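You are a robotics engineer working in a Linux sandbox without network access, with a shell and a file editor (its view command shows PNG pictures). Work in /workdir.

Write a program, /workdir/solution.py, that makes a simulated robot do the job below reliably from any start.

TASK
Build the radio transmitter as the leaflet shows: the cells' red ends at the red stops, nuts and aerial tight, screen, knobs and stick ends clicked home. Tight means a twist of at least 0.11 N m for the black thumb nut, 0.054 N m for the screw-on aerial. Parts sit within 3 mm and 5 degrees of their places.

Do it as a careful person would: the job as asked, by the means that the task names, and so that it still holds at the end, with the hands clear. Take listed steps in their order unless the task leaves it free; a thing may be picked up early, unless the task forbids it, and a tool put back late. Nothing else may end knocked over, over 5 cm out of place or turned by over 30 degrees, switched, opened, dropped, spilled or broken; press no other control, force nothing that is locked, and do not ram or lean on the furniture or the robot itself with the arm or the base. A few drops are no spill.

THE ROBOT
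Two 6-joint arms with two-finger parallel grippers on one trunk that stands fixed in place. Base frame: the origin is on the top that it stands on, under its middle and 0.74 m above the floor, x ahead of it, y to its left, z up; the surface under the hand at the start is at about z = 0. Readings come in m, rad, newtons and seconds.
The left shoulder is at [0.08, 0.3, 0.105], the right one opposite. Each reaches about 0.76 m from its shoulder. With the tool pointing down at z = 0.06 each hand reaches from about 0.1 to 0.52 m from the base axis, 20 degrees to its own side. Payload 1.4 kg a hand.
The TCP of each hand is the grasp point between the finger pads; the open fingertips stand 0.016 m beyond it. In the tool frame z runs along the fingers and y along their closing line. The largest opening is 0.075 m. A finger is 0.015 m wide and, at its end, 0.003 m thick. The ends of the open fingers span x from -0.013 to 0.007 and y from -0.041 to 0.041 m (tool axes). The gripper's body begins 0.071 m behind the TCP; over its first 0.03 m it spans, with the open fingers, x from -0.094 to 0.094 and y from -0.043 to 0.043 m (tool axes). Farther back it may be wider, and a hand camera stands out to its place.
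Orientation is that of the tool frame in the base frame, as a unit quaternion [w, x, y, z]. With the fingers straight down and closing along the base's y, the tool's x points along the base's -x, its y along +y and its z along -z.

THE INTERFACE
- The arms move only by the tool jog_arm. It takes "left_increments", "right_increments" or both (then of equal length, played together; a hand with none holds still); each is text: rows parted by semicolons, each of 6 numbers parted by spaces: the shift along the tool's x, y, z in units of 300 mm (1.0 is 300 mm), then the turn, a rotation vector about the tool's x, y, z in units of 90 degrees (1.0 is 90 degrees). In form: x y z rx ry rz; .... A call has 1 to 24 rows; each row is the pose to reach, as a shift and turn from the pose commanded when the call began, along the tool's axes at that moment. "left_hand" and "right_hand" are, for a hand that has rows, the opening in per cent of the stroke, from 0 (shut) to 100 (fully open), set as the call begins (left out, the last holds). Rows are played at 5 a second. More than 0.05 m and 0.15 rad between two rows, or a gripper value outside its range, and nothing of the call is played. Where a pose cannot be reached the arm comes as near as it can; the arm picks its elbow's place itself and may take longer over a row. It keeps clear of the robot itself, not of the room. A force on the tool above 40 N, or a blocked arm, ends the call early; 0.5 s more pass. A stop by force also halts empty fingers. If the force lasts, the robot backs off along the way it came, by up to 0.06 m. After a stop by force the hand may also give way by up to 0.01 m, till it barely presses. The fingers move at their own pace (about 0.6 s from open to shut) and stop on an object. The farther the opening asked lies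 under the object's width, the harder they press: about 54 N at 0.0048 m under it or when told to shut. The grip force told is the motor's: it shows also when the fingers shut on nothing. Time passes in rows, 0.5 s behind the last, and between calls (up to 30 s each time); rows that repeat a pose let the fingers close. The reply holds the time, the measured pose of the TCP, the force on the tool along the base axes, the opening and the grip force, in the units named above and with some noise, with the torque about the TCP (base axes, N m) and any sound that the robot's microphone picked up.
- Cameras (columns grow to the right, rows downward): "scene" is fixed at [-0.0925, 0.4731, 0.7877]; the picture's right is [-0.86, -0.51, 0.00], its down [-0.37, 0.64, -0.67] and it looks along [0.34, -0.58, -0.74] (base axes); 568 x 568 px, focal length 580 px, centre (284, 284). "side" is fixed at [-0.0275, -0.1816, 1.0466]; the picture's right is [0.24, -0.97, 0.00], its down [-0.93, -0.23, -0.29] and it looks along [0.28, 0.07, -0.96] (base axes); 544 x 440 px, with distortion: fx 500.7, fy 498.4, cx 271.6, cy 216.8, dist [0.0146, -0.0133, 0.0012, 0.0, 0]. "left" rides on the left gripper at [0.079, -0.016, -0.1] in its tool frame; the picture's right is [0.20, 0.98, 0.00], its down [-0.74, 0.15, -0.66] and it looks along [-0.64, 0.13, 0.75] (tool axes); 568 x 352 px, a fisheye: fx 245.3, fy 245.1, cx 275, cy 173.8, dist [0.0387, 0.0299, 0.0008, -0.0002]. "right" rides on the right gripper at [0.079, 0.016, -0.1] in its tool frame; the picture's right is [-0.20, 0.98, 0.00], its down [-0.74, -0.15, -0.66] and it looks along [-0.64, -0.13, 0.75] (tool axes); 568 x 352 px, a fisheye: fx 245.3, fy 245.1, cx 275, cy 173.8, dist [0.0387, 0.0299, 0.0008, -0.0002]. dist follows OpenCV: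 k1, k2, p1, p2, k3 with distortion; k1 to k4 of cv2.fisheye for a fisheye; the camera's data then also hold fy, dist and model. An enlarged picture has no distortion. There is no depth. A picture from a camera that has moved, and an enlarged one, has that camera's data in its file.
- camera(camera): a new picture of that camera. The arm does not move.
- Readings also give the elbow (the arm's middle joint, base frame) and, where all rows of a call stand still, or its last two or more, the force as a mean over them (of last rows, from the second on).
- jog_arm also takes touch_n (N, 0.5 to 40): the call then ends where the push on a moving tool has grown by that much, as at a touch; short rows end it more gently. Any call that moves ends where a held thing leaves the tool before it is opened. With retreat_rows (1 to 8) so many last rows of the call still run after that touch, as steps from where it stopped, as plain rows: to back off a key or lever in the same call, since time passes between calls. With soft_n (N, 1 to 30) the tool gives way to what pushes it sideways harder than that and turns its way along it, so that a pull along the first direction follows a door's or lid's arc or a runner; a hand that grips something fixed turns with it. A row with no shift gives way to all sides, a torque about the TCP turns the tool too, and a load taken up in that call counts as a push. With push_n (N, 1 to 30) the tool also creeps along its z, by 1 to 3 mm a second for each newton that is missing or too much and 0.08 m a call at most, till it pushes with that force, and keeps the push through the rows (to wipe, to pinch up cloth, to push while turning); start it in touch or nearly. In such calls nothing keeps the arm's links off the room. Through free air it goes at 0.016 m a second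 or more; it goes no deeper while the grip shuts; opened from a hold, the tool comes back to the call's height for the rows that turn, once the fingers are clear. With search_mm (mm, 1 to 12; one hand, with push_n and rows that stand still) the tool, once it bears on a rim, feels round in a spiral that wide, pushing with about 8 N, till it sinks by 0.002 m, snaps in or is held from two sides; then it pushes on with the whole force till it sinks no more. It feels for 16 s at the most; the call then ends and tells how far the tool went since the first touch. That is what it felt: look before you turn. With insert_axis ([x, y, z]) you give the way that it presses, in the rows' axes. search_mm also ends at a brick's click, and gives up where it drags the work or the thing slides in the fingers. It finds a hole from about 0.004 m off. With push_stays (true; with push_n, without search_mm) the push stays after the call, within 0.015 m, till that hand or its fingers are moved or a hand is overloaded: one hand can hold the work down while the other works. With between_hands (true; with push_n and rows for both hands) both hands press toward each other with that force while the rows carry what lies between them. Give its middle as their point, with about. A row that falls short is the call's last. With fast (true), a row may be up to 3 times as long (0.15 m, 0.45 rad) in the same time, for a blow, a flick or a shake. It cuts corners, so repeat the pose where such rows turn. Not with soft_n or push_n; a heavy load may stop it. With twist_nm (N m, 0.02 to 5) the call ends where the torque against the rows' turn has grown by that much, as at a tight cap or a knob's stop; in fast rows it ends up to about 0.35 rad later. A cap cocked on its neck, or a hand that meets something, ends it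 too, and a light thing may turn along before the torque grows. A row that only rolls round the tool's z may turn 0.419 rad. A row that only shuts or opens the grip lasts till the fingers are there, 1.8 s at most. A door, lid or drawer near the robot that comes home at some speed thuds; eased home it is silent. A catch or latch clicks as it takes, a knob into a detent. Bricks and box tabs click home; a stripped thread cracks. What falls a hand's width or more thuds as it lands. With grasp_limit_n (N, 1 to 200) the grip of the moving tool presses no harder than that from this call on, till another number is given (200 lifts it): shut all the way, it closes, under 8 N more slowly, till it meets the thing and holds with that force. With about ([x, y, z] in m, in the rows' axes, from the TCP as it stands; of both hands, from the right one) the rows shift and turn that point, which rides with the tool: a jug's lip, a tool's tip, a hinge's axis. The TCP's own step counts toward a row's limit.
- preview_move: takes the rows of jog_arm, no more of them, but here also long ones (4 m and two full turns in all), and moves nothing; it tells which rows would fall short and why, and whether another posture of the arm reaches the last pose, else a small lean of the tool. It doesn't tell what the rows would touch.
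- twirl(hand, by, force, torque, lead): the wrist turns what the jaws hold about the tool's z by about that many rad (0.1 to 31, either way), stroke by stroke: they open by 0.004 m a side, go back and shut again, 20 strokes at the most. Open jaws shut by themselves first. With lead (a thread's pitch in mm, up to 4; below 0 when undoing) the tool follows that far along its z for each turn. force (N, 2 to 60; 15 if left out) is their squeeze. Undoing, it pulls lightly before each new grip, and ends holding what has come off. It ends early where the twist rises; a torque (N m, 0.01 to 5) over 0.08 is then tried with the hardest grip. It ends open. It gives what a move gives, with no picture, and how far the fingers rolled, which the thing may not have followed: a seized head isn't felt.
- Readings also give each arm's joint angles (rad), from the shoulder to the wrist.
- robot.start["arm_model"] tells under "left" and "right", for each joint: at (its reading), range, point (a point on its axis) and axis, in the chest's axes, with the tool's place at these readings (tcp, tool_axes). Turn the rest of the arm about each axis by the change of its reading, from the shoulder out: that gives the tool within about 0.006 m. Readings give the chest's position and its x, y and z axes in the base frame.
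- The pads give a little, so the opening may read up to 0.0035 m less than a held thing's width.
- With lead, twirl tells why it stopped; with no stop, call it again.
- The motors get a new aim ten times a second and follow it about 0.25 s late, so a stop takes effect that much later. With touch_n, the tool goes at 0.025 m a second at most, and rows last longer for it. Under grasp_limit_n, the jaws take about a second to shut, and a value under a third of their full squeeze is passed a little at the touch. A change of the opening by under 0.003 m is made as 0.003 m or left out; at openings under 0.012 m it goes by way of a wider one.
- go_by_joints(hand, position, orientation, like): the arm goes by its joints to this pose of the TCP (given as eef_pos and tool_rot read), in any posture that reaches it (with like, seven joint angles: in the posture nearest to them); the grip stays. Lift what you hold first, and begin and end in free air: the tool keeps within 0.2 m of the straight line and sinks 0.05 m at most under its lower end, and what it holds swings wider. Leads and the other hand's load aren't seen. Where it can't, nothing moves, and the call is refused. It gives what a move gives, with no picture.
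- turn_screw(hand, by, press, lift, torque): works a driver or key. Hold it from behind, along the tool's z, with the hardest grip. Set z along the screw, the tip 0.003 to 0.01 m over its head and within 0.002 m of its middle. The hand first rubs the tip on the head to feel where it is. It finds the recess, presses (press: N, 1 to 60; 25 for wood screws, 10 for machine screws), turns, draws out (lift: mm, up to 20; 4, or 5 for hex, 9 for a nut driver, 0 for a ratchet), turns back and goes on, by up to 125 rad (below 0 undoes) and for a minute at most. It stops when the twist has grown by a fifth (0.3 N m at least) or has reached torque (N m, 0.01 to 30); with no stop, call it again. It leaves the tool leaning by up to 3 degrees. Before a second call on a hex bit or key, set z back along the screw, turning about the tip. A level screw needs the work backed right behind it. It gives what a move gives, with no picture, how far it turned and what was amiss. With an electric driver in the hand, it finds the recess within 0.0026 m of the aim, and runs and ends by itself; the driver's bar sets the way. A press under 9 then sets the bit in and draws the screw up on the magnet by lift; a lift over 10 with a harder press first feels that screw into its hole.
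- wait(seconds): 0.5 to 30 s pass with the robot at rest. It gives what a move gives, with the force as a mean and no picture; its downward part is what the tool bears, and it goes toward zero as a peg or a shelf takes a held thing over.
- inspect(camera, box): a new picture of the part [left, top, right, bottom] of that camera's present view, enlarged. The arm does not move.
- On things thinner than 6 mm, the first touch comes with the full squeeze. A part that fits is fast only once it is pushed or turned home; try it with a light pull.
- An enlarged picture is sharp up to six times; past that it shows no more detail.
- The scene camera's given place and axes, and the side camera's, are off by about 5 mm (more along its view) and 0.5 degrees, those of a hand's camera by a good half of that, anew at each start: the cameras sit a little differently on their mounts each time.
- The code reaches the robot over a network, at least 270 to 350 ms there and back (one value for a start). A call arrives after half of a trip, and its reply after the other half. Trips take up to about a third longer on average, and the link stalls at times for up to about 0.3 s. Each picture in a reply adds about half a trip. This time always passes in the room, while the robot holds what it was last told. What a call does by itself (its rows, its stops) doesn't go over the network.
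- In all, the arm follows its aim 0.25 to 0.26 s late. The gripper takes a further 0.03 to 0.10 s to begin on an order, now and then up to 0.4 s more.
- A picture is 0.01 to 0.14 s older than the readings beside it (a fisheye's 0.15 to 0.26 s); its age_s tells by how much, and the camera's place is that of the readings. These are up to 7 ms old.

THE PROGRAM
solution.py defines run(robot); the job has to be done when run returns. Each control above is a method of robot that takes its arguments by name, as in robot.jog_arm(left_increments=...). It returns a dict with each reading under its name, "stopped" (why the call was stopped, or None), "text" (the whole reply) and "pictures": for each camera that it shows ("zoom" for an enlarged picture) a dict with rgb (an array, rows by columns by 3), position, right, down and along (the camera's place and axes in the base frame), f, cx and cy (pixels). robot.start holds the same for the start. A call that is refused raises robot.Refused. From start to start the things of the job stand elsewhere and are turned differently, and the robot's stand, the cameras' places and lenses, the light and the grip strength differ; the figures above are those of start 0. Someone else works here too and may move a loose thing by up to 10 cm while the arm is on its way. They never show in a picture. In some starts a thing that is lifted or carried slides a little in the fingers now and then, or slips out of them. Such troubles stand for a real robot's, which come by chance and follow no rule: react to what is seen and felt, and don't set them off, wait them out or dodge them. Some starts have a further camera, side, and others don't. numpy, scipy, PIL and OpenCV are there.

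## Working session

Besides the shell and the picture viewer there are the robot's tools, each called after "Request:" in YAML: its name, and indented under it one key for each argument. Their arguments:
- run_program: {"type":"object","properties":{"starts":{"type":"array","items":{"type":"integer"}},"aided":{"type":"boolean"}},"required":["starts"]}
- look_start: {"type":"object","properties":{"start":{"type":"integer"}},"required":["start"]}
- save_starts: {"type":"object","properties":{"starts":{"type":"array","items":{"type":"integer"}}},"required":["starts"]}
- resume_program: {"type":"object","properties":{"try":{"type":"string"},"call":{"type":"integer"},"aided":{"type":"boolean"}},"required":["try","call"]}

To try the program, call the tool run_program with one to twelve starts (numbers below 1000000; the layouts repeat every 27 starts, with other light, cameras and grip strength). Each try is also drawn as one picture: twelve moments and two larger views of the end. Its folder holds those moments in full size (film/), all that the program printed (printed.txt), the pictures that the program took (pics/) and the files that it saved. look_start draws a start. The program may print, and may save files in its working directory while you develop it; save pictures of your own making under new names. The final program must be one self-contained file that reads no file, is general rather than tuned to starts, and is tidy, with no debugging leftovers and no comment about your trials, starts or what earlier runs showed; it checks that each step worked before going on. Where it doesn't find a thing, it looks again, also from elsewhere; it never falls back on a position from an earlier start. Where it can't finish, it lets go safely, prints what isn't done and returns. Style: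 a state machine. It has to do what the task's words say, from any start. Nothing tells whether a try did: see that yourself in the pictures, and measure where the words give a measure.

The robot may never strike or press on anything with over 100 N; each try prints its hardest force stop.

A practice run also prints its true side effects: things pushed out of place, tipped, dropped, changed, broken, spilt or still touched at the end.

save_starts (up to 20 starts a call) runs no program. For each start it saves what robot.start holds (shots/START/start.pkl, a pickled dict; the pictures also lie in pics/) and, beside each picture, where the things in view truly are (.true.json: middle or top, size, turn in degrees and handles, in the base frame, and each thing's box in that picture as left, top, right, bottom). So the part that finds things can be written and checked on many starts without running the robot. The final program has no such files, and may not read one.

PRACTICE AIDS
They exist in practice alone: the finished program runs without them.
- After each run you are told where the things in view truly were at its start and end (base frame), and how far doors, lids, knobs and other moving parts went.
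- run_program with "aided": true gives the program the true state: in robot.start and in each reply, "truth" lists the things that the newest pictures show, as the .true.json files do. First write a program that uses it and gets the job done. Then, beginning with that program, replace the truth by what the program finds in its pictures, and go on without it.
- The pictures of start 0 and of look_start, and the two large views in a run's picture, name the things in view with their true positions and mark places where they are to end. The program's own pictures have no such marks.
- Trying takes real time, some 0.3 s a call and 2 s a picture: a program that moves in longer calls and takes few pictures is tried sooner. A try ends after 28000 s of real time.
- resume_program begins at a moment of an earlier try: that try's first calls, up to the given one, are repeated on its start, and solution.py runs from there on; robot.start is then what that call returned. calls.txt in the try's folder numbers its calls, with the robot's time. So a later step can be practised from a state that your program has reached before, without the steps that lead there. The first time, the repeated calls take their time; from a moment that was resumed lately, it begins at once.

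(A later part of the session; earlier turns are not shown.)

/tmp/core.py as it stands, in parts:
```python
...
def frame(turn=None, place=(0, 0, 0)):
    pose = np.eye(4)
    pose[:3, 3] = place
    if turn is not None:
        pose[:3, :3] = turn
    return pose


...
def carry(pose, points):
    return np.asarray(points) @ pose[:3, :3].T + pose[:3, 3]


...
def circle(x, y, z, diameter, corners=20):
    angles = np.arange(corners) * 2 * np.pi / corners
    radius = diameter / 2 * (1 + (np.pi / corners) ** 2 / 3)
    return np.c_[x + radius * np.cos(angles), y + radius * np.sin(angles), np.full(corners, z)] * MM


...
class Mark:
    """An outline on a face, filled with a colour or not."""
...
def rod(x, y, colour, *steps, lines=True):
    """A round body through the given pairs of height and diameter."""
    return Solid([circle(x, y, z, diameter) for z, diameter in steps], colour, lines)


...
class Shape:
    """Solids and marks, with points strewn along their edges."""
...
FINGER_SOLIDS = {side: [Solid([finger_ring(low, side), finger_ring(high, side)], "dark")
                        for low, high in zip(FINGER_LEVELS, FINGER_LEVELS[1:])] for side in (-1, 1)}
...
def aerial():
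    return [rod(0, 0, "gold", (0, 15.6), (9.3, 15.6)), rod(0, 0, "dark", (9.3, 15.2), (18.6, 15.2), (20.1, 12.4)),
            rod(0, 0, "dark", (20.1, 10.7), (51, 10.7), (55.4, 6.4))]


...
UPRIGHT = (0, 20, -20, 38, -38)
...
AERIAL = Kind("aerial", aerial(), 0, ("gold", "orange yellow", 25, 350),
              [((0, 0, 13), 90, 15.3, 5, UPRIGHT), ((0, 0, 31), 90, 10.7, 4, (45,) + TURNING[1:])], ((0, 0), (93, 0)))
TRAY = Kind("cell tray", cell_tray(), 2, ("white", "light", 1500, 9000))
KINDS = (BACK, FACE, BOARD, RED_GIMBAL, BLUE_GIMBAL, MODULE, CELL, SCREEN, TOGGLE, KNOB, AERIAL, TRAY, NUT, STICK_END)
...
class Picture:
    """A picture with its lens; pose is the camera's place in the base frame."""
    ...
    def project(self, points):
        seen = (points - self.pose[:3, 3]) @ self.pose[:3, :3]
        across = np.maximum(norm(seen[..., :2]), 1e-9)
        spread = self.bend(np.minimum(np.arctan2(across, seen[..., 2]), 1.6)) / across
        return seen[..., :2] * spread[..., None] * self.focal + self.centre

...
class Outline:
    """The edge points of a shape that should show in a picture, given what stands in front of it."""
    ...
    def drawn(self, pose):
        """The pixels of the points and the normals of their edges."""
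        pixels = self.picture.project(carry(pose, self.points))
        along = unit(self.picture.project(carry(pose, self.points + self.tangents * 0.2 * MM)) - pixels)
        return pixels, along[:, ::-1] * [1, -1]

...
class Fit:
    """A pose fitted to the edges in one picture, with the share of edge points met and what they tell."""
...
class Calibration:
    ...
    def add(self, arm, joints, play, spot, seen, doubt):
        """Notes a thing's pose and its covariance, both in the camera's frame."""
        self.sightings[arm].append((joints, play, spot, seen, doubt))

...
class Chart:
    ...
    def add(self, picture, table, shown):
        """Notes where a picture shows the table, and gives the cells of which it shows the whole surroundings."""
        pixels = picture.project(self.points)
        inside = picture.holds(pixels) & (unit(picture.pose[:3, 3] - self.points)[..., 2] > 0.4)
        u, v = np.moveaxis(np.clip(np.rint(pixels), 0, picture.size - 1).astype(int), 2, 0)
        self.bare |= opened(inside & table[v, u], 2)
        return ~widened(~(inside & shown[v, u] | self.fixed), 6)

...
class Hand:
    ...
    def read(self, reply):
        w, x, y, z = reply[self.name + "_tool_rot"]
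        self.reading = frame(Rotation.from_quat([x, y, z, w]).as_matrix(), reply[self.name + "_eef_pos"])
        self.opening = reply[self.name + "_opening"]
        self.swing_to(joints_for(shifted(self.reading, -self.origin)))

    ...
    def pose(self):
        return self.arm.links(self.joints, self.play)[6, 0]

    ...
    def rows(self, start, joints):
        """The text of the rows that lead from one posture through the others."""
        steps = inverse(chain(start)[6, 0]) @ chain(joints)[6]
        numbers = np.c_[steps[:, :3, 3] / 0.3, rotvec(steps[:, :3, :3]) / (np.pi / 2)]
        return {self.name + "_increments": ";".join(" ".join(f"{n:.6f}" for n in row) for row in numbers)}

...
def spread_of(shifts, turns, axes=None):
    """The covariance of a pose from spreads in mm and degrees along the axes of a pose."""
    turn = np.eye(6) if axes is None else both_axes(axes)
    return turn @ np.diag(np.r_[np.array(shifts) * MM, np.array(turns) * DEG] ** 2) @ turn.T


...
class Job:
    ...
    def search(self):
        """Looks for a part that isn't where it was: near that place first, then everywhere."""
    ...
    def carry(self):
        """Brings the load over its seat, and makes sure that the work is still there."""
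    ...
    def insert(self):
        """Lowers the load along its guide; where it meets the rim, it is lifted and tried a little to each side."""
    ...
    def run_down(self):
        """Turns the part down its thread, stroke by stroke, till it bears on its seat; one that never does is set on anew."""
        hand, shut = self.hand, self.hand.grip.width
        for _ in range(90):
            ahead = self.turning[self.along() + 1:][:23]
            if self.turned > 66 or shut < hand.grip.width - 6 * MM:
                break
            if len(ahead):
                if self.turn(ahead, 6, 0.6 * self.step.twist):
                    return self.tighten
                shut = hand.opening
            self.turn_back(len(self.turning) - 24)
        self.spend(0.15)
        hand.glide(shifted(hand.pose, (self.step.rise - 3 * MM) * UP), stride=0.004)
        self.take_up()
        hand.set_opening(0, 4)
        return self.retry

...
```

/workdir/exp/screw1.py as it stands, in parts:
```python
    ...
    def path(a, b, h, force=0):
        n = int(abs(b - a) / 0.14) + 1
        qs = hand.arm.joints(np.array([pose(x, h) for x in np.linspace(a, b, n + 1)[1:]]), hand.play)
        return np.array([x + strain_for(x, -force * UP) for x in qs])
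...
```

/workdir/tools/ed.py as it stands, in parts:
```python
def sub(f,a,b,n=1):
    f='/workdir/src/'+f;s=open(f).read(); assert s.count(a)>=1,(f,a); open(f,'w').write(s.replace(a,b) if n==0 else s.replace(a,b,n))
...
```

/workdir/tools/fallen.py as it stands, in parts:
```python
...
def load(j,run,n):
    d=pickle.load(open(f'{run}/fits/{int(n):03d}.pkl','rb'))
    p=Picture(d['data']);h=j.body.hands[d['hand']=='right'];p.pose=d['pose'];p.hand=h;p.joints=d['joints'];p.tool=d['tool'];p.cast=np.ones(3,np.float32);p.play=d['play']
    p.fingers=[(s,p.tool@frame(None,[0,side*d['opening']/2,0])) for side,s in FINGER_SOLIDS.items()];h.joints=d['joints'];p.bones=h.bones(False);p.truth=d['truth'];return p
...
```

```bash
cd /workdir; cat src/z_dev.py | sed -n 1,185p | cut -c1-220
```

```text
# ================================================================ development only
import os, resource, pickle, time, traceback
SC = np.array([1e3, 1e3, 1e3, 57.3, 57.3, 57.3])
np.set_printoptions(precision=2, suppress=True, linewidth=200)
DEV = dict(n=0, t0=time.time(), log=open('log.txt', 'w'), job=None, calls=0, pics=[])
def note(*a):
    j = DEV['job']
    print('%4d %6.1f' % (DEV['calls'], j.body.reply['time_s'] if j else 0), *[round(x, 3) if isinstance(x, float) else x for x in a], file=DEV['log'], flush=True)
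def _wrap(owner, name):
    def deco(f):
        old = owner[name] if isinstance(owner, dict) else getattr(owner, name)
        new = lambda *a, **k: f(old, *a, **k)
        new.__name__ = name
        owner.__setitem__(name, new) if isinstance(owner, dict) else setattr(owner, name, new)
    return deco
@_wrap(Body, 'call')
def _(old, self, control, **k):
    DEV['calls'] += 1
    try: r = old(self, control, **k)
    except Exception as e:
        note('REFUSED', control, str(e)[:200]); raise
    h = k.get('hand') or ('left' if 'left_increments' in k else 'right')
    extra = {a: b for a, b in k.items() if 'increments' not in a}
    if r['stopped'] or 'out of reach' in r['text'] or 'heard' in r['text'] or extra.get(h + '_hand') == 0 and 'twist_nm' not in extra:
        txt = ' | '.join(l for l in r['text'].split('\n') if not l.startswith(('left', 'right', 'chest', 'time_s', 'truth', 'stops so far')))
        note('  ', control, h, extra, 'F', r[h + '_force'], 'T', r[h + '_torque'][2], 'op', r[h + '_opening'], r[h + '_grip_force'], 'STOP' if r['stopped'] else '', txt[:420])
    return r
@_wrap(Hand, 'glide')
def _(old, self, pose, *a, **k):
    d = gap(pose, self.pose); r = old(self, pose, *a, **k); note('   glide', (d * SC)[:3], 'left', gap(pose, self.pose) * SC); return r
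@_wrap(Hand, 'take_aim')
def _(old, self):
    if self.aim is None: note('   take_aim', self.name, 'sag', np.degrees(self.sag))
    return old(self)
@_wrap(Hand, 'travel')
def _(old, self, way, *a, **k):
    r = old(self, way, *a, **k); note('   travel', self.name, len(way), 'q', self.joints, 'left', gap(self.arm.links(way[-1], self.play)[6, 0], self.pose) * SC); return r
def _flush():
    p = DEV.get('pic')
    if p is not None:
        os.makedirs('fits', exist_ok=True)
        im = (255 * (p.rgb / 255.) ** .75).astype(np.uint8); rec = []
        for (shape, fit), col in zip(p.drawn.values(), ((0, 255, 0), (255, 0, 255), (255, 255, 0), (0, 255, 255)) * 20):
            rec.append((shape.name, fit.pose, fit.score, fit.picture_pose))
            if hasattr(fit, 'outline'):
                keep = p.pose; p.pose = fit.picture_pose
                for u, v in np.clip(np.rint(fit.outline.drawn(fit.pose)[0]), 0, p.size - 1).astype(int): im[v, u] = col
                p.pose = keep
        cv2.imwrite('fits/%03d.jpg' % p.number, im[..., ::-1], [1, 92])
        pickle.dump(dict(data=p.data, hand=p.hand.name, joints=p.joints, play=p.play, pose=p.pose, tool=p.tool, opening=p.opening, fits=rec, state=p.state, truth=p.truth, mount=p.hand.arm.mount, errors=p.hand.arm.errors)
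    DEV['pic'] = None
@_wrap(Picture, '__init__')
def _(old, self, data):
    old(self, data); self.data = data; self.drawn = {}
@_wrap(Hand, 'picture')
def _(old, self, *a, **k):
    _flush(); DEV['calls'] += 1; DEV['n'] += 1
    p = DEV['pic'] = old(self, *a, **k); p.number = DEV['n']; p.opening = self.opening; p.state = DEV.get('state'); p.truth = DEV.get('truth'); return p
@_wrap(Body, 'overview')
def _(old, self, *a):
    DEV['calls'] += 1; return old(self, *a)
@_wrap(Fit, '__init__')
def _(old, self, picture, shape, *a, **k):
    old(self, picture, shape, *a, **k); self.picture_pose = picture.pose
    if id(shape) not in picture.drawn or picture.drawn[id(shape)][1].score < self.score: picture.drawn[id(shape)] = shape, self
Shape.name = '?'
for _k in list(globals().values()):
    if isinstance(_k, Kind): _k.shape.name = _k.name
@_wrap(globals(), 'trim_camera')
def _(old, hand):
    m = hand.arm.mount; r = old(hand); note('trim', hand.name, DEV['pic'].drawn[id(FINGER_RIMS)][1].score, gap(hand.arm.mount, m) * SC); return r
@_wrap(Sight, 'locate')
def _(old, self, picture, thing, *a, **k):
    b = thing.pose; r = old(self, picture, thing, *a, **k); f = picture.drawn[id(thing.shape)][1]; r_ = r; r = bool(r)
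    note(' pic', picture.number, 'locate', thing.kind.name, r, f.score, f.count, 'moved', gap(thing.pose, b) * SC, 'z %.1f tilt %.2f' % (thing.pose[2, 3] * 1e3, np.degrees(np.arccos(min(thing.pose[2, 2], 1))))); return r
@_wrap(Sight, 'weigh_load')
def _(old, self, picture, *a, **k):
    h = picture.hand; b = h.anchor; r = old(self, picture, *a, **k)
    note(' pic', picture.number, 'load', h.load.kind.name, r, picture.drawn[id(h.load.shape)][1].score, 'off', gap(h.in_hand, b) * SC, 'SLID' if h.anchor is not b else ''); return r
@_wrap(Planner, 'transfer')
def _(old, self, thing, goals, *a, **k):
    t = time.process_time(); r = old(self, thing, goals, *a, **k)
    note('plan', thing.kind.name, thing.middle, len(goals), '%.1fs' % (time.process_time() - t), r[0] and [(s.hand.name, s.grip.lean, 'rough' * s.grip.rough, round(s.grip.width * 1e3), round(s.opening * 1e3), round(float
@_wrap(globals(), 'find')
def _(old, pictures, kind, known, chart, sway, least, *a):
    t = time.process_time(); r = old(pictures, kind, known, chart, sway, .5, *a)
    note('find', kind.name, len(pictures), '%.1fs' % (time.process_time() - t), *['%.2f %s z%.1f' % (w, x.middle[:2].round(3).tolist(), x.pose[2, 2]) for w, x in r[:4]]); return [x for x in r if x[0] > least]
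@_wrap(globals(), 'find_fallen')
def _(old, pictures, kind, *a):
    t = time.process_time(); r = old(pictures, kind, *a)
    note('fallen', kind.name, len(pictures), '%.1fs' % (time.process_time() - t), r[0], *([r[1].middle * 1e3, r[1].pose[:3, 2]] if r[1] else [])); return r
@_wrap(globals(), 'merit')
def _(old, *a):
    r = old(*a)
    if DEV['state'][0] == 'approach': note('merit', r)
    return r
@_wrap(Job, 'sweep')
def _(old, self, *a):
    r = old(self, *a); c = self.chart; note('sweep', [p.number for p in r], 'wall', float(c.wall))
    cv2.imwrite('chart%03d.png' % DEV['n'], np.dstack([c.puzzling * 255, c.bare * 90, np.clip(c.room[::4, ::4] * 900, 0, 255)]).astype(np.uint8)[::-1, ::-1]); return r
class _Robot:
    def __init__(s, r): s.r = r
    def __getattr__(s, n):
        f = getattr(s.r, n)
        if n not in ('camera', 'inspect'): return f
        def g(**k):
            r = f(**k); DEV['truth'] = r.get('truth'); return r
        return g
for _n in 'wake calibrate survey search recover track choose reconsider approach grasp reroute put_aside set_down carry align retry insert push start_thread run_down tighten check withdraw'.split():
    def _state(old, self, _n=_n):
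        DEV['job'] = self
        if _n == 'wake' and 'first' in DEV: return DEV['first'](self)
        DEV['state'] = _n, self.steps[0].kind.name if self.steps else ''
        note('==', *DEV['state'], 'pat %.2f real %.0f cpu %.0f mem %d' % (self.patience, time.time() - DEV['t0'], time.process_time(), resource.getrusage(0).ru_maxrss / 1e3), *(['h %.1f' % (self.height * 1e3)] if _n in (
        if _n == 'choose': _checkpoint(self)
        if DEV.get('stop', lambda j, s: 0)(self, _n) or os.path.exists('/workdir/stop.txt') or time.time() - DEV['t0'] > DEV.get('limit', 6000): return None
        return DEV.get(_n, old)(self)
    _wrap(Job, _n)(_state)
@_wrap(Hand, 'press')
def _(old, self, force, *a):
    r = old(self, force, *a)
    if force: note('   press', force, gap(self.pose, DEV['job'].over_seat(0)) * SC)
    return r
@_wrap(Hand, 'reaches')
def _(old, self, *a):
    r = old(self, *a); DEV['calls'] += 1
    if not r: note('   ORACLE bars', self.name, a[0][:3, 3])
    return r
@_wrap(Hand, 'stroke')
def _(old, self, path, *a, **k):
    q = self.joints[5]; r = old(self, path, *a, **k); note('   stroke', len(path), 'by %.2f' % (self.joints[5] - q), 'left', gap(self.arm.links(path[-1], self.play)[6, 0], self.pose) * SC); return r
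@_wrap(Job, 'go')
def _(old, self, hand, pose, *a):
    r = old(self, hand, pose, *a)
    if not r: note('   NOGO', hand.name, pose[:3, 3])
    return r
@_wrap(Sight, 'refine')
def _(old, self, picture, thing, *a):
    r = old(self, picture, thing, *a); note('   guide', thing.kind.name, r.score, r.count, gap(r.pose, thing.pose) * SC); return r
@_wrap(globals(), 'match')
def _(old, picture, shape, poses, *a):
    r = old(picture, shape, poses, *a)
    if DEV['state'][0] == 'check' and shape is DEV['job'].thing.shape: note('   seated?', shape.name, r.score, gap(r.pose, poses[0]) * SC)
    return r
def _checkpoint(j):
    os.makedirs('ck', exist_ok=True); cal = j.sight.calibration
    pickle.dump(dict(reading=[h.reading for h in j.body.hands], arms=[(h.arm.mount, h.arm.errors, h.play, h.lens.data) for h in j.body.hands], sightings=[cal.sightings[a] for a in cal.arms], spots=cal.spots, doubt=cal.do
        things=[(t.kind.name, t.pose, t.doubt, t.spot) for t in j.things], steps=[STEPS.index(s) for s in j.steps], seated={STEPS.index(s): j.things.index(t) for s, t in j.seated.items()},
        casts=[h.cast for h in j.body.hands], chart=(np.packbits(j.chart.bare), np.packbits(j.chart.explained), j.chart.wall)), open('ck/%04d.pkl' % DEV['calls'], 'wb'))
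def _resume(j):
    ck = pickle.load(open(DEV['ck'], 'rb')); cal = j.sight.calibration; kinds = {k.name: k for k in globals().values() if isinstance(k, Kind)}
    for h, (mount, errors, play, lens), s, cast in zip(j.body.hands, ck['arms'], ck['sightings'], ck['casts']):
        h.arm.mount, h.arm.errors, h.play, h.lens = mount, errors, play, Picture(lens); cal.sightings[h.arm] = s; h.cast[:] = cast
    cal.spots, cal.doubt = ck['spots'], ck['doubt']
    for name, pose, doubt, spot in ck['things']:
        j.things.append(Thing(kinds[name], pose, doubt)); j.things[-1].spot = spot
    j.steps[:] = [STEPS[i] for i in ck['steps']]; j.seated.update({STEPS[s]: j.things[t] for s, t in ck['seated'].items()})
    c = j.chart = j.blank_chart(); c.bare, c.explained = (np.unpackbits(x)[:c.x.size].reshape(c.x.shape) > 0 for x in ck['chart'][:2]); c.wall = ck['chart'][2]; c.update(j.things)
    DEV['calls'] = int(os.path.basename(DEV['ck'])[:4])
    return j.choose
if os.path.exists('/workdir/resume.txt'):
    DEV['ck'] = open('/workdir/resume.txt').read().strip(); DEV['first'] = _resume
DEV['drops'] = []
@_wrap(Job, 'study_seat')
def _(old, self):
    if self.step.kind.name in DEV['drops']:
        DEV['drops'].remove(self.step.kind.name); h = self.hand
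        h.glide(shifted(h.pose, self.back.pose[:3, :3] @ np.array([-np.sign(self.step.seat[0, 3] + 1e-6) * 14, -16, 6]) * MM))
        note('DELIBERATE DROP'); h.set_opening(h.opening + 0.012); h.set_opening(0, 4)
    return old(self)
_final = run
def run(robot):
    if os.path.exists('/workdir/drops.txt') and robot.start.get('truth'):
        for places, kinds in eval(open('/workdir/drops.txt').read()):
            if all(min(norm(np.array(t['centre'][:2]) - p) for t in robot.start['truth'] if 'shell' in t['name']) < .004 for p in places): DEV['drops'] = kinds
    note('cwd', os.getcwd(), DEV['drops'])
    if 'ck' in DEV:
        for h, a in zip(('left', 'right'), pickle.load(open(DEV['ck'], 'rb'))['arms']):
            if h not in robot.start.setdefault('pictures', {}): robot.start['pictures'][h] = robot.camera(camera=h)['pictures'][h]
    try: _final(_Robot(robot))
    except Exception:
        note(traceback.format_exc()); print(traceback.format_exc()[-600:])
    _flush(); note('end real %.0f cpu %.0f' % (time.time() - DEV['t0'], time.process_time()))
```

```bash
cd /workdir; export OMP_NUM_THREADS=1 OPENBLAS_NUM_THREADS=1; cat src/[a-y]_*.py > /tmp/core.py; nproc; cat > tools/aer.py <<'E'
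import sys,glob,re;sys.path.insert(0,'/workdir/tools');sys.path.insert(0,'/tmp')
from core import *
import pickle
np.set_printoptions(precision=2,suppress=True,linewidth=200)
items=[]
for r in sorted(glob.glob('runs/02[457]_start*')):
    seen=set()
    for l in open(r+'/log.txt'):
        m=re.search(r'pic (\d+) (load|locate) aerial True ([\d.]+)',l)
        if m and m[1] not in seen:
            seen.add(m[1])
            try: d=pickle.load(open(f'{r}/fits/{int(m[1]):03d}.pkl','rb'))
            except Exception: continue
            f=[x for x in d['fits'] if x[0]=='aerial'][0]
            items.append(dict(run=r,n=int(m[1]),how=m[2],state=d['state'][0],data=d['data'],pose=f[1],score=f[2],cam=f[3],tool=d['tool'],opening=d['opening'],hand=d['hand']))
pickle.dump(items,open('/tmp/aer.pkl','wb'))
import collections
g=collections.defaultdict(list)
for i in items: g[i['how'],i['state'],abs(i['pose'][2,2])>.7].append(i['score'])
for k,v in g.items(): print(k,len(v),np.mean(v).round(2))
E
python tools/aer.py
```

```text
1
('locate', 'approach', np.True_) 31 0.62
('load', 'grasp', np.True_) 30 0.57
('load', 'set_down', np.True_) 28 0.52
('locate', 'set_down', np.True_) 28 0.56
('load', 'carry', np.True_) 32 0.63
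('load', 'align', np.True_) 41 0.63
('locate', 'approach', np.False_) 64 0.68
('load', 'grasp', np.False_) 47 0.57
('load', 'set_down', np.False_) 21 0.64
('locate', 'set_down', np.False_) 21 0.73
('load', 'insert', np.True_) 6 0.63
```

```bash
cd /workdir; cat src/b_shapes.py | sed -n 1,165p | cut -c1-200
```

```text
# ---------------------------------------------------------------- shapes (drawn in mm, kept in m)

def oblong(x, y, z, length, width, radius=0.0):
    corners = []
    for quarter, (sx, sy) in enumerate(((1, 1), (-1, 1), (-1, -1), (1, -1))):
        for angle in (quarter + np.linspace(0, 1, 5 if radius else 1)) * np.pi / 2:
            corners.append([x + sx * (length / 2 - radius) + radius * np.cos(angle),
                            y + sy * (width / 2 - radius) + radius * np.sin(angle), z])
    return np.array(corners) * MM


def circle(x, y, z, diameter, corners=20):
    angles = np.arange(corners) * 2 * np.pi / corners
    radius = diameter / 2 * (1 + (np.pi / corners) ** 2 / 3)
    return np.c_[x + radius * np.cos(angles), y + radius * np.sin(angles), np.full(corners, z)] * MM


def strewn(outline, pitch):
    """Points along a closed outline, at most pitch mm apart."""
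    return np.vstack([np.linspace(start, end, int(norm(end - start) / (pitch * MM)) + 1, endpoint=False)
                      for start, end in zip(outline, np.roll(outline, -1, 0))])


class Solid:
    """A convex body lofted through outlines that have equally many corners, the lowest first."""

    def __init__(self, rings, colour, lines=True):
        self.rings, self.colour, self.lines = np.array(rings), colour, lines
        low, high = self.rings[:-1], self.rings[1:]
        self.sides = unit(np.cross(np.roll(high, -1, 1) - low, high - np.roll(low, -1, 1)))
        first, last = self.rings[0], self.rings[-1]
        self.ends = unit(np.array([-np.cross(first - first.mean(0), np.roll(first, -1, 0) - first.mean(0)).sum(0),
                                   np.cross(last - last.mean(0), np.roll(last, -1, 0) - last.mean(0)).sum(0)]))
        self.corners = self.rings.reshape(-1, 3)
        self.normals = np.vstack([self.sides.reshape(-1, 3), self.ends])
        self.offsets = (self.corners @ self.normals.T).max(0)
        self.middle = (self.corners.min(0) + self.corners.max(0)) / 2
        self.radius = norm(self.corners - self.middle).max()

    def moved(self, pose):
        return Solid(carry(pose, self.rings), self.colour, self.lines)

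    def edges(self):
        """Rows of start, end and the two neighbouring normals; these are zero where the edge is sharp."""
        count = self.rings.shape[1]
        faces = np.concatenate([np.tile(self.ends[0], (1, count, 1)), self.sides, np.tile(self.ends[1], (1, count, 1))])
        around = np.concatenate([self.rings, np.roll(self.rings, -1, 1), faces[:-1], faces[1:]], 2)
        upward = np.concatenate([self.rings[:-1], self.rings[1:], np.roll(self.sides, 1, 1), self.sides], 2)
        rows = np.vstack([around.reshape(-1, 12), upward.reshape(-1, 12)])
        rows[(rows[:, 6:9] * rows[:, 9:]).sum(1) < 0.8, 6:] = 0
        return rows

    def faces(self):
        low, high = self.rings[:-1], self.rings[1:]
        quads = np.stack([low, np.roll(low, -1, 1), np.roll(high, -1, 1), high], 2).reshape(-1, 4, 3)
        return list(quads) + [self.rings[0], self.rings[-1]]


class Mark:
    """An outline on a face, filled with a colour or not."""

    def __init__(self, outline, colour=None, lines=True):
        self.outline, self.colour, self.lines = outline, colour, lines

    def moved(self, pose):
        return Mark(carry(pose, self.outline), self.colour, self.lines)

    def edges(self):
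        return np.c_[self.outline, np.roll(self.outline, -1, 0), np.zeros((len(self.outline), 6))]


class Line(Mark):
    """An outline that is not closed."""

    def edges(self):
        return super().edges()[:-1]


def block(x, y, foot, top, length, width, colour, radius=0.0, lines=True):
    return Solid([oblong(x, y, z, length, width, radius) for z in (foot, top)], colour, lines)


def rod(x, y, colour, *steps, lines=True):
    """A round body through the given pairs of height and diameter."""
    return Solid([circle(x, y, z, diameter) for z, diameter in steps], colour, lines)


def fence(x, y, foot, top, length, width, wall, colour):
    """Four walls round a pocket, given by their outer size."""
    walls = [block(x + side * (length - wall) / 2, y, foot, top, wall, width, colour, lines=False) for side in (-1, 1)]
    walls += [block(x, y + side * (width - wall) / 2, foot, top, length, wall, colour, lines=False) for side in (-1, 1)]
    return walls + [Mark(oblong(x, y, top, length - inset, width - inset)) for inset in (0, 2 * wall)]


def hidden(solids, points, eye):
    """Tells for each point whether a solid lies between it and the eye."""
    blocked = np.zeros(len(points), bool)
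    rays = points - eye
    directions = unit(rays)
    for solid in solids:
        towards = solid.middle - eye
        near = np.flatnonzero((towards @ towards - (directions @ towards) ** 2 < solid.radius ** 2) & ~blocked)
        if len(near):
            rate = rays[near] @ solid.normals.T
            rate[np.abs(rate) < 1e-12] = 1e-12
            crossing = (solid.offsets - 0.12 * MM - solid.normals @ eye) / rate
            enters = np.where(rate < 0, crossing, 0).max(1)
            leaves = np.where(rate > 0, crossing, 1).min(1)
            blocked[near] = enters < np.minimum(leaves, 1)
    return blocked


def depth_in(solids, points):
    """How deep the deepest of the points lies in a solid; below zero it is the clearance."""
    deepest = -0.05
    for solid in solids:
        near = points[norm(points - solid.middle) < solid.radius - deepest]
        if len(near):
            deepest = max(deepest, (solid.offsets - near @ solid.normals.T).min(1).max())
    return deepest


class Shape:
    """Solids and marks, with points strewn along their edges."""

    def __init__(self, pieces, pitch=1.0):
        self.pieces = pieces
        self.solids = [piece for piece in pieces if isinstance(piece, Solid)]
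        self.corners = np.vstack([solid.corners for solid in self.solids])
        self.low, self.high = self.corners.min(0), self.corners.max(0)
        self.middle = (self.low + self.high) / 2
        self.box = np.array(list(itertools.product(*zip(self.low, self.high))))
        self.edges = np.vstack([piece.edges() for piece in pieces if piece.lines])
        counts = np.maximum(np.rint(norm(self.edges[:, 3:6] - self.edges[:, :3]) / (pitch * MM)), 1).astype(int)
        self.owner = np.repeat(np.arange(len(counts)), counts)
        self.share = np.concatenate([(np.arange(count) + 0.5) / count for count in counts])
        rows = self.edges[self.owner]
        self.points = rows[:, :3] + (rows[:, 3:6] - rows[:, :3]) * self.share[:, None]
        self.tangents = unit(rows[:, 3:6] - rows[:, :3])
        self.flanks = rows[:, 6:].reshape(-1, 2, 3)

    def visible(self, eye):
        """The numbers of the edge points that show from the eye."""
        facing = (self.flanks * (eye - self.points)[:, None]).sum(2)
        shown = np.flatnonzero(facing[:, 0] * facing[:, 1] <= 0)
        return shown[~hidden(self.solids, self.points[shown], eye)]

    def skin(self, count):
        """About that many points spread over the outer faces, with their normals and colours."""
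        chance = np.random.default_rng(0)
        fans = [(face.mean(0), first, second, normal, solid.colour) for solid in self.solids
                for face, normal in zip(solid.faces(), solid.normals) for first, second in zip(face, np.roll(face, -1, 0))]
        hubs, firsts, seconds, normals, colours = map(np.array, zip(*fans))
        areas = np.cumsum(norm(np.cross(firsts - hubs, seconds - hubs)))
        drawn = np.searchsorted(areas, (np.arange(count) + 0.5) * areas[-1] / count)
        out, along = 0.92 * chance.random((count, 1)) ** 0.5, chance.random((count, 1))
        points = hubs[drawn] + out * (along * firsts[drawn] + (1 - along) * seconds[drawn] - hubs[drawn])
        normals, colours = normals[drawn], colours[drawn].astype(object)
        for mark in self.pieces:
            if isinstance(mark, Mark) and mark.colour:
                sides = np.cross(np.roll(mark.outline, -1, 0) - mark.outline, points[:, None] - mark.outline)[..., 2]
                colours[(sides > 0).all(1) & (np.abs(points[:, 2] - mark.outline[0, 2]) < 0.01 * MM)] = mark.colour
        outer = np.array([depth_in(self.solids, point[None]) < 0 for point in points + 0.3 * MM * normals])
        return points[outer], normals[outer], colours[outer]
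```

```bash
cd /workdir; export OMP_NUM_THREADS=1 OPENBLAS_NUM_THREADS=1; cat > tools/aer2.py <<'E'
import sys;sys.path.insert(0,'/tmp')
from core import *
import pickle
items=pickle.load(open('/tmp/aer.pkl','rb'))
def crop(i,shape=None,pose=None):
    p=Picture(i['data']);p.pose=i['cam'];pose=i['pose'] if pose is None else pose
    px=p.project(carry(pose,AERIAL.shape.corners));c=(px.min(0)+px.max(0))/2;h=(px.max(0)-px.min(0)).max()/2*1.1
    s=330/(2*h);M=np.array([[s,0,165-s*c[0]],[0,s,165-s*c[1]]])
    im=cv2.warpAffine((255*(p.rgb/255.)**.6).astype(np.uint8),M,(330,330),flags=cv2.INTER_CUBIC)
    if shape is not None:
        for u,v in Outline(p,shape,pose).drawn(pose)[0]: cv2.circle(im,(int(s*(u-c[0])+165),int(s*(v-c[1])+165)),0,(255,0,255),1)
    return im[...,::-1]
if __name__=='__main__':
    a=[i for i in items if i['state']=='align'][::10][:4];b=[i for i in items if i['state']=='approach' and abs(i['pose'][2,2])<.7][::16][:4]
    cv2.imwrite('view/m.jpg',np.vstack([np.hstack([crop(i,s) for i in g]) for g in (a,b) for s in (None,AERIAL.shape)]),[1,92])
E
python tools/aer2.py
```

```text
(no output)
```

View /workdir/view/m.jpg

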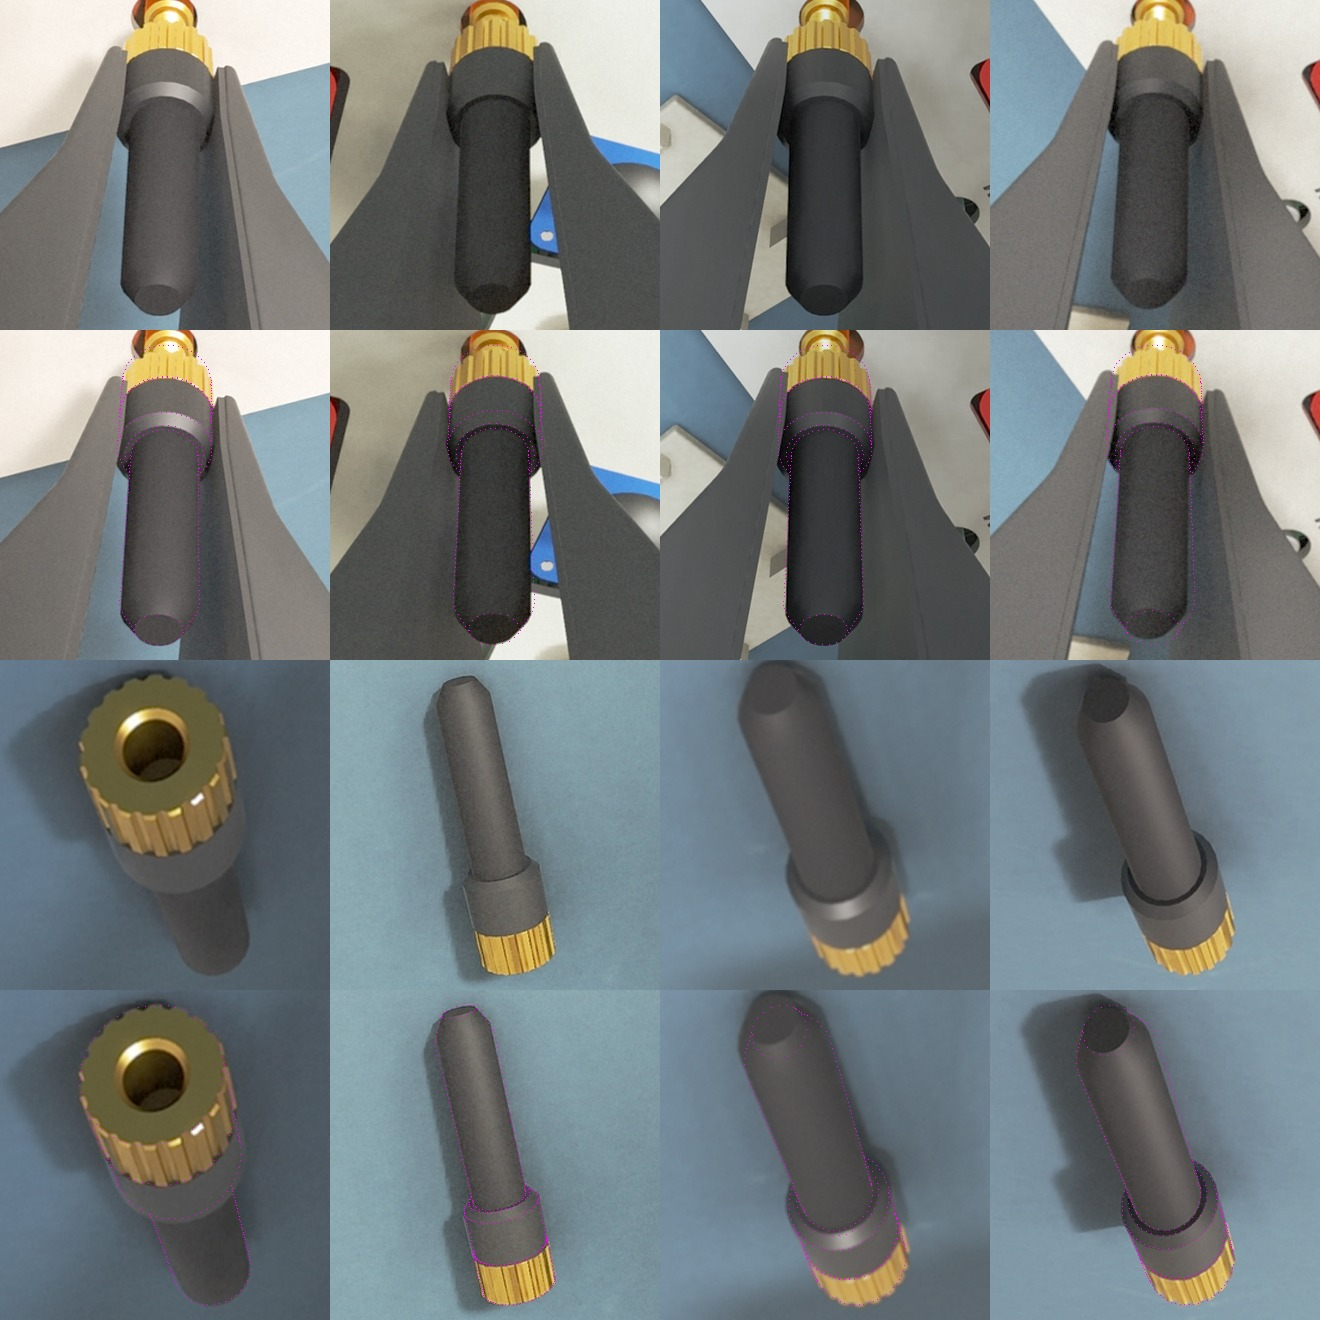

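```bash
cd /workdir; export OMP_NUM_THREADS=1 OPENBLAS_NUM_THREADS=1; cat > tools/aer3.py <<'E'
import sys,glob,json,time;sys.path.insert(0,'/tmp')
from core import *
import pickle
np.set_printoptions(precision=2,suppress=True,linewidth=200)
for f in glob.glob('shots/*/pics/*.true.json'):
    d=json.load(open(f));d=d if isinstance(d,list) else next(v for v in d.values() if isinstance(v,list))
    a=[t for t in d if isinstance(t,dict) and 'aerial' in t.get('name','')]
    if a: print({k:v for k,v in a[0].items() if k in('name','size','centre')});break
items=pickle.load(open('/tmp/aer.pkl','rb'))
use=[i for i in items if i['state']=='align'][::3]+[i for i in items if i['how']=='locate' and i['score']>.55][::4]+[i for i in items if i['how']=='load' and i['state'] in('grasp','set_down') and i['score']>.5][::8]
for i in use:
    p=i['p']=Picture(i['data']);p.pose=i['cam'];p.fingers=[(s,i['tool']@frame(None,[0,side*i['opening']/2,0])) for side,s in FINGER_SOLIDS.items()]
    p.t=p.tones
Picture.tones=property(lambda s:s.t)
def shape(x):
    h1,d1,d2,z2,z3,d3,d4,d4b,z4,d5,z0=x
    return Shape([rod(0,0,'gold',(z0,d1),(h1,d1)),rod(0,0,'dark',(h1,d2),(z2,d2),(z3,d3)),rod(0,0,'dark',(z3,d4),(z4,d4b),(55.4,d5))],.79)
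def score(x,keep=False):
    s=shape(x);r=[]
    for i in use:
        sp=spread_of([2,2,2],[2,2,2]) if i['how']=='load' else spread_of([2,2,.7],[2,2,2])
        f=Fit(i['p'],s,i.get('cur',i['pose']),sp,i['p'].fingers,(5,3,2) if keep else (2,));r.append(f.score)
        if keep:i['cur']=f.pose
    return np.mean(r)
x=np.array([9.3,15.6,15.2,18.6,20.1,12.4,10.7,10.7,51,6.4,0.]);t=time.time();best=score(x,True);print(len(use),best,time.time()-t)
for step in (.5,.3,.3,.2,.15,.1):
    best=score(x)
    for k in range(len(x)):
        for sg in(1,-1):
            ok=False
            while True:
                y=x.copy();y[k]+=sg*step;s=score(y)
                if s>best+1e-4: x,best,ok=y,s,True
                else: break
            if ok:break
    print(x,score(x,True),time.time()-t,flush=True)
E
timeout 550 python tools/aer3.py
```

```text
60 0.649873129482105 0.45263099670410156
[ 9.3 15.6 15.7 18.6 20.1 12.4 10.7 10.2 52.   5.9  0.5] 0.7532748279140573 4.594698667526245
[ 9.3 15.6 15.7 18.9 20.1 12.4 10.7  9.9 52.   5.9  0.5] 0.8036716721610678 8.423476934432983
[ 9.3 15.6 15.7 18.9 20.1 12.1 10.7  9.9 52.3  5.9  0.5] 0.8098327249440496 12.255975246429443
[ 9.3 15.6 15.7 18.9 20.1 12.1 10.7  9.9 52.1  5.9  0.5] 0.8134358863324068 16.109261989593506
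[ 9.3 15.6 15.7 18.9 20.1 12.1 10.7  9.9 52.1  5.9  0.5] 0.8136346998108092 19.91655993461609
[ 9.3 15.6 15.7 18.9 20.2 12.1 10.8  9.8 52.2  5.9  0.5] 0.8172930601342706 23.761194467544556
```

```bash
cd /workdir; export OMP_NUM_THREADS=1 OPENBLAS_NUM_THREADS=1; cat > tools/aer4.py <<'E'
exec(open('tools/aer3.py').read().split('x=np.array')[0].replace("use=[i for i in items if i['state']=='align'][::3]+","use=[i for i in items if i['how']=='locate' and i['score']>.45]+[i for i in items if i['state']=='align'][::2] or "))
x=np.array([9.3,15.6,15.7,18.9,20.2,12.1,10.8,9.8,52.2,5.9,.5])
score(x,True);print(score(x,True))
for step in (.2,.1):
    best=score(x)
    for k in range(len(x)):
        for sg in(1,-1):
            y=x.copy();y[k]+=sg*step;s=score(y)
            if s>best+1e-4: x,best=y,s;break
    print(x,score(x,True))
s=shape(x);rows=[]
for i in use:
    f=Fit(i['p'],s,i['cur'],spread_of([5,5,5],[3,3,3]),i['p'].fingers,(4,2,2));i['f']=f
    if i['how']=='locate' and f.score>.7:
        c=carry(f.pose,s.corners);rows.append((abs(f.pose[2,2])>.7,c[:,2].min()*1e3,i['cam'][2,3]*1e3,f.score,np.degrees(np.arccos(f.pose[2,2]))))
a=np.array(rows)
for u in(0,1): b=a[a[:,0]==u];print(u,len(b),np.median(b,0),b.std(0))
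print([ (round(i['f'].score,2),) for i in use if i['how']=='load'])
E
timeout 550 python tools/aer4.py; python - <<'E'
import pickle,glob
for f in sorted(glob.glob('/workdir/runs/027_start220/fits/*.pkl'))[-14:]:
    t=pickle.load(open(f,'rb'))['truth'] or []
    a=[x for x in t if 'aerial' in x['name']]
    if a: print({k:v for k,v in a[0].items() if k in('name','size','centre')});break
E
```

```text
0.8111217504825061
[ 9.3 15.6 15.7 18.9 20.2 12.1 10.8  9.8 52.2  5.9  0.5] 0.815879112872747
[ 9.3 15.6 15.7 18.9 20.2 12.1 10.8  9.8 52.2  5.9  0.4] 0.8189371156069001
0 85 [ 0.    0.95 88.49  0.86 94.41] [ 0.    1.21 39.7   0.05  0.8 ]
1 51 [  1.     2.02 186.31   0.81   0.32] [0.   5.59 9.75 0.04 0.15]
[(0.76,), (0.83,), (0.8,), (0.85,), (0.8,), (0.83,), (0.82,), (0.72,), (0.79,), (0.84,), (0.81,), (0.81,), (0.81,), (0.84,), (0.83,), (0.85,), (0.82,), (0.81,), (0.84,), (0.79,), (0.76,)]
```

```bash
cd /workdir; export OMP_NUM_THREADS=1 OPENBLAS_NUM_THREADS=1; PYTHONPATH=tools python - <<'E'
from ed import *
sub('c_parts.py','''    return [rod(0, 0, "gold", (0, 15.6), (9.3, 15.6)), rod(0, 0, "dark", (9.3, 15.2), (18.6, 15.2), (20.1, 12.4)),
            rod(0, 0, "dark", (20.1, 10.7), (51, 10.7), (55.4, 6.4))]''','''    return [rod(0, 0, "gold", (0, 15.85), (9.05, 15.85)), rod(0, 0, "dark", (9.05, 16), (18.8, 16), (20.1, 12.3)),
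            rod(0, 0, "dark", (20.1, 11), (52.7, 10), (56, 6)), Mark(circle(0, 0, 0, 7.6), "dark")]''')
sub('c_parts.py','((0, 0, 13), 90, 15.3, 5, UPRIGHT)','((0, 0, 13), 90, 16, 5, UPRIGHT)')
sub('c_parts.py','((0, 0), (93, 0)))','((0, 0), (94.3, 0)))')
sub('m_job.py','for _ in range(90):','for _ in range(200):')
E
cat src/[a-y]_*.py > /tmp/core.py
python - <<'E'
import glob,re,collections,numpy as np
g=collections.defaultdict(list)
for r in glob.glob('runs/02[57]_start*'):
    st=''
    for l in open(r+'/log.txt'):
        m=re.search(r'== (\w+) ',l)
        if m: st=m[1]
        m=re.search(r'pic (\d+) (load|locate) (.*) True ([\d.]+)',l)
        if m: g[m[3],m[2]].append((float(m[4]),'SLID' in l))
for k in sorted(g): a=np.array(g[k]);print(k,len(a),np.percentile(a[:,0],[5,50]).round(2),'slid %.2f'%a[:,1].mean())
E
```

```text
('aerial', 'load') 150 [0.48 0.6 ] slid 0.25
('aerial', 'locate') 87 [0.52 0.65] slid 0.00
('back shell', 'locate') 889 [0.64 0.73] slid 0.00
('blue gimbal', 'load') 70 [0.8  0.86] slid 0.04
('blue gimbal', 'locate') 22 [0.8  0.85] slid 0.00
('board', 'load') 70 [0.73 0.8 ] slid 0.00
('board', 'locate') 23 [0.73 0.81] slid 0.00
('cell', 'load') 183 [0.71 0.82] slid 0.03
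('cell', 'locate') 90 [0.81 0.89] slid 0.00
('face shell', 'load') 76 [0.79 0.85] slid 0.00
('face shell', 'locate') 756 [0.58 0.77] slid 0.00
('knob', 'load') 184 [0.66 0.71] slid 0.14
('knob', 'locate') 68 [0.64 0.72] slid 0.00
('module', 'load') 83 [0.68 0.85] slid 0.04
('module', 'locate') 32 [0.66 0.79] slid 0.00
('red gimbal', 'load') 77 [0.78 0.85] slid 0.01
('red gimbal', 'locate') 28 [0.77 0.85] slid 0.00
('screen', 'load') 79 [0.74 0.78] slid 0.04
('screen', 'locate') 30 [0.74 0.8 ] slid 0.00
('stick end', 'load') 307 [0.48 0.6 ] slid 0.27
('stick end', 'locate') 204 [0.52 0.64] slid 0.00
('thumb nut', 'load') 205 [0.56 0.64] slid 0.13
('thumb nut', 'locate') 84 [0.67 0.72] slid 0.00
('toggle', 'load') 162 [0.76 0.84] slid 0.08
('toggle', 'locate') 59 [0.73 0.79] slid 0.00
```

```bash
cd /workdir; export OMP_NUM_THREADS=1 OPENBLAS_NUM_THREADS=1; cat > tools/mod.py <<'E'
import sys,glob,re,time;sys.path.insert(0,'/tmp')
from core import *
import pickle
np.set_printoptions(precision=2,suppress=True,linewidth=200)
NAMED={k.name:k for k in KINDS}
def gather(kind,every=1,runs='02[57]'):
    items=[];c=0
    for r in sorted(glob.glob('runs/%s_start*'%runs)):
        seen=set()
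        for l in open(r+'/log.txt'):
            m=re.search(r'pic (\d+) (load|locate) %s True ([\d.]+)'%kind,l)
            if m and m[1] not in seen:
                seen.add(m[1]);c+=1
                if c%every: continue
                try: d=pickle.load(open(f'{r}/fits/{int(m[1]):03d}.pkl','rb'))
                except Exception: continue
                f=[x for x in d['fits'] if x[0]==kind][0]
                i=dict(run=r,n=int(m[1]),how=m[2],state=d['state'][0],pose=f[1],score=f[2],tool=d['tool'],opening=d['opening'],hand=d['hand'],up=f[1][2,2])
                p=i['p']=Picture(d['data']);p.pose=f[3];p.fingers=[(s,i['tool']@frame(None,[0,side*i['opening']/2,0])) for side,s in FINGER_SOLIDS.items()]
                items.append(i)
    return items
def crop(i,own,shape=None,pose=None,S=250):
    p=i['p'];pose=i.get('cur',i['pose']) if pose is None else pose
    px=p.project(carry(pose,own.corners));c=(px.min(0)+px.max(0))/2;h=(px.max(0)-px.min(0)).max()/2*1.2
    s=S/(2*h);M=np.array([[s,0,S/2-s*c[0]],[0,s,S/2-s*c[1]]])
    im=cv2.warpAffine((255*(p.rgb/255.)**.6).astype(np.uint8),M,(S,S),flags=cv2.INTER_CUBIC)
    if shape is not None:
        for u,v in Outline(p,shape,pose,p.fingers).drawn(pose)[0]: cv2.circle(im,(int(s*(u-c[0])+S/2),int(s*(v-c[1])+S/2)),0,(255,0,255),1)
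    return im[...,::-1]
if __name__=='__main__':
    rows=[]
    for k in sys.argv[1:]:
        it=gather(k,3);sh=NAMED[k].shape
        a=[i for i in it if i['state']=='align'];b=[i for i in it if i['how']=='locate' and abs(i['up'])<.7];c=[i for i in it if i['how']=='locate' and abs(i['up'])>.7]
        g=(a[::max(1,len(a)//3)][:3]+b[::max(1,len(b)//2)][:2]+c[::4])[:6]
        rows+=[np.hstack([crop(i,sh,s) for i in g]) for s in(None,sh)]
    cv2.imwrite('view/m.jpg',np.vstack(rows),[1,92])
E
python tools/mod.py 'stick end' 'thumb nut' knob
```

```text
(no output)
```

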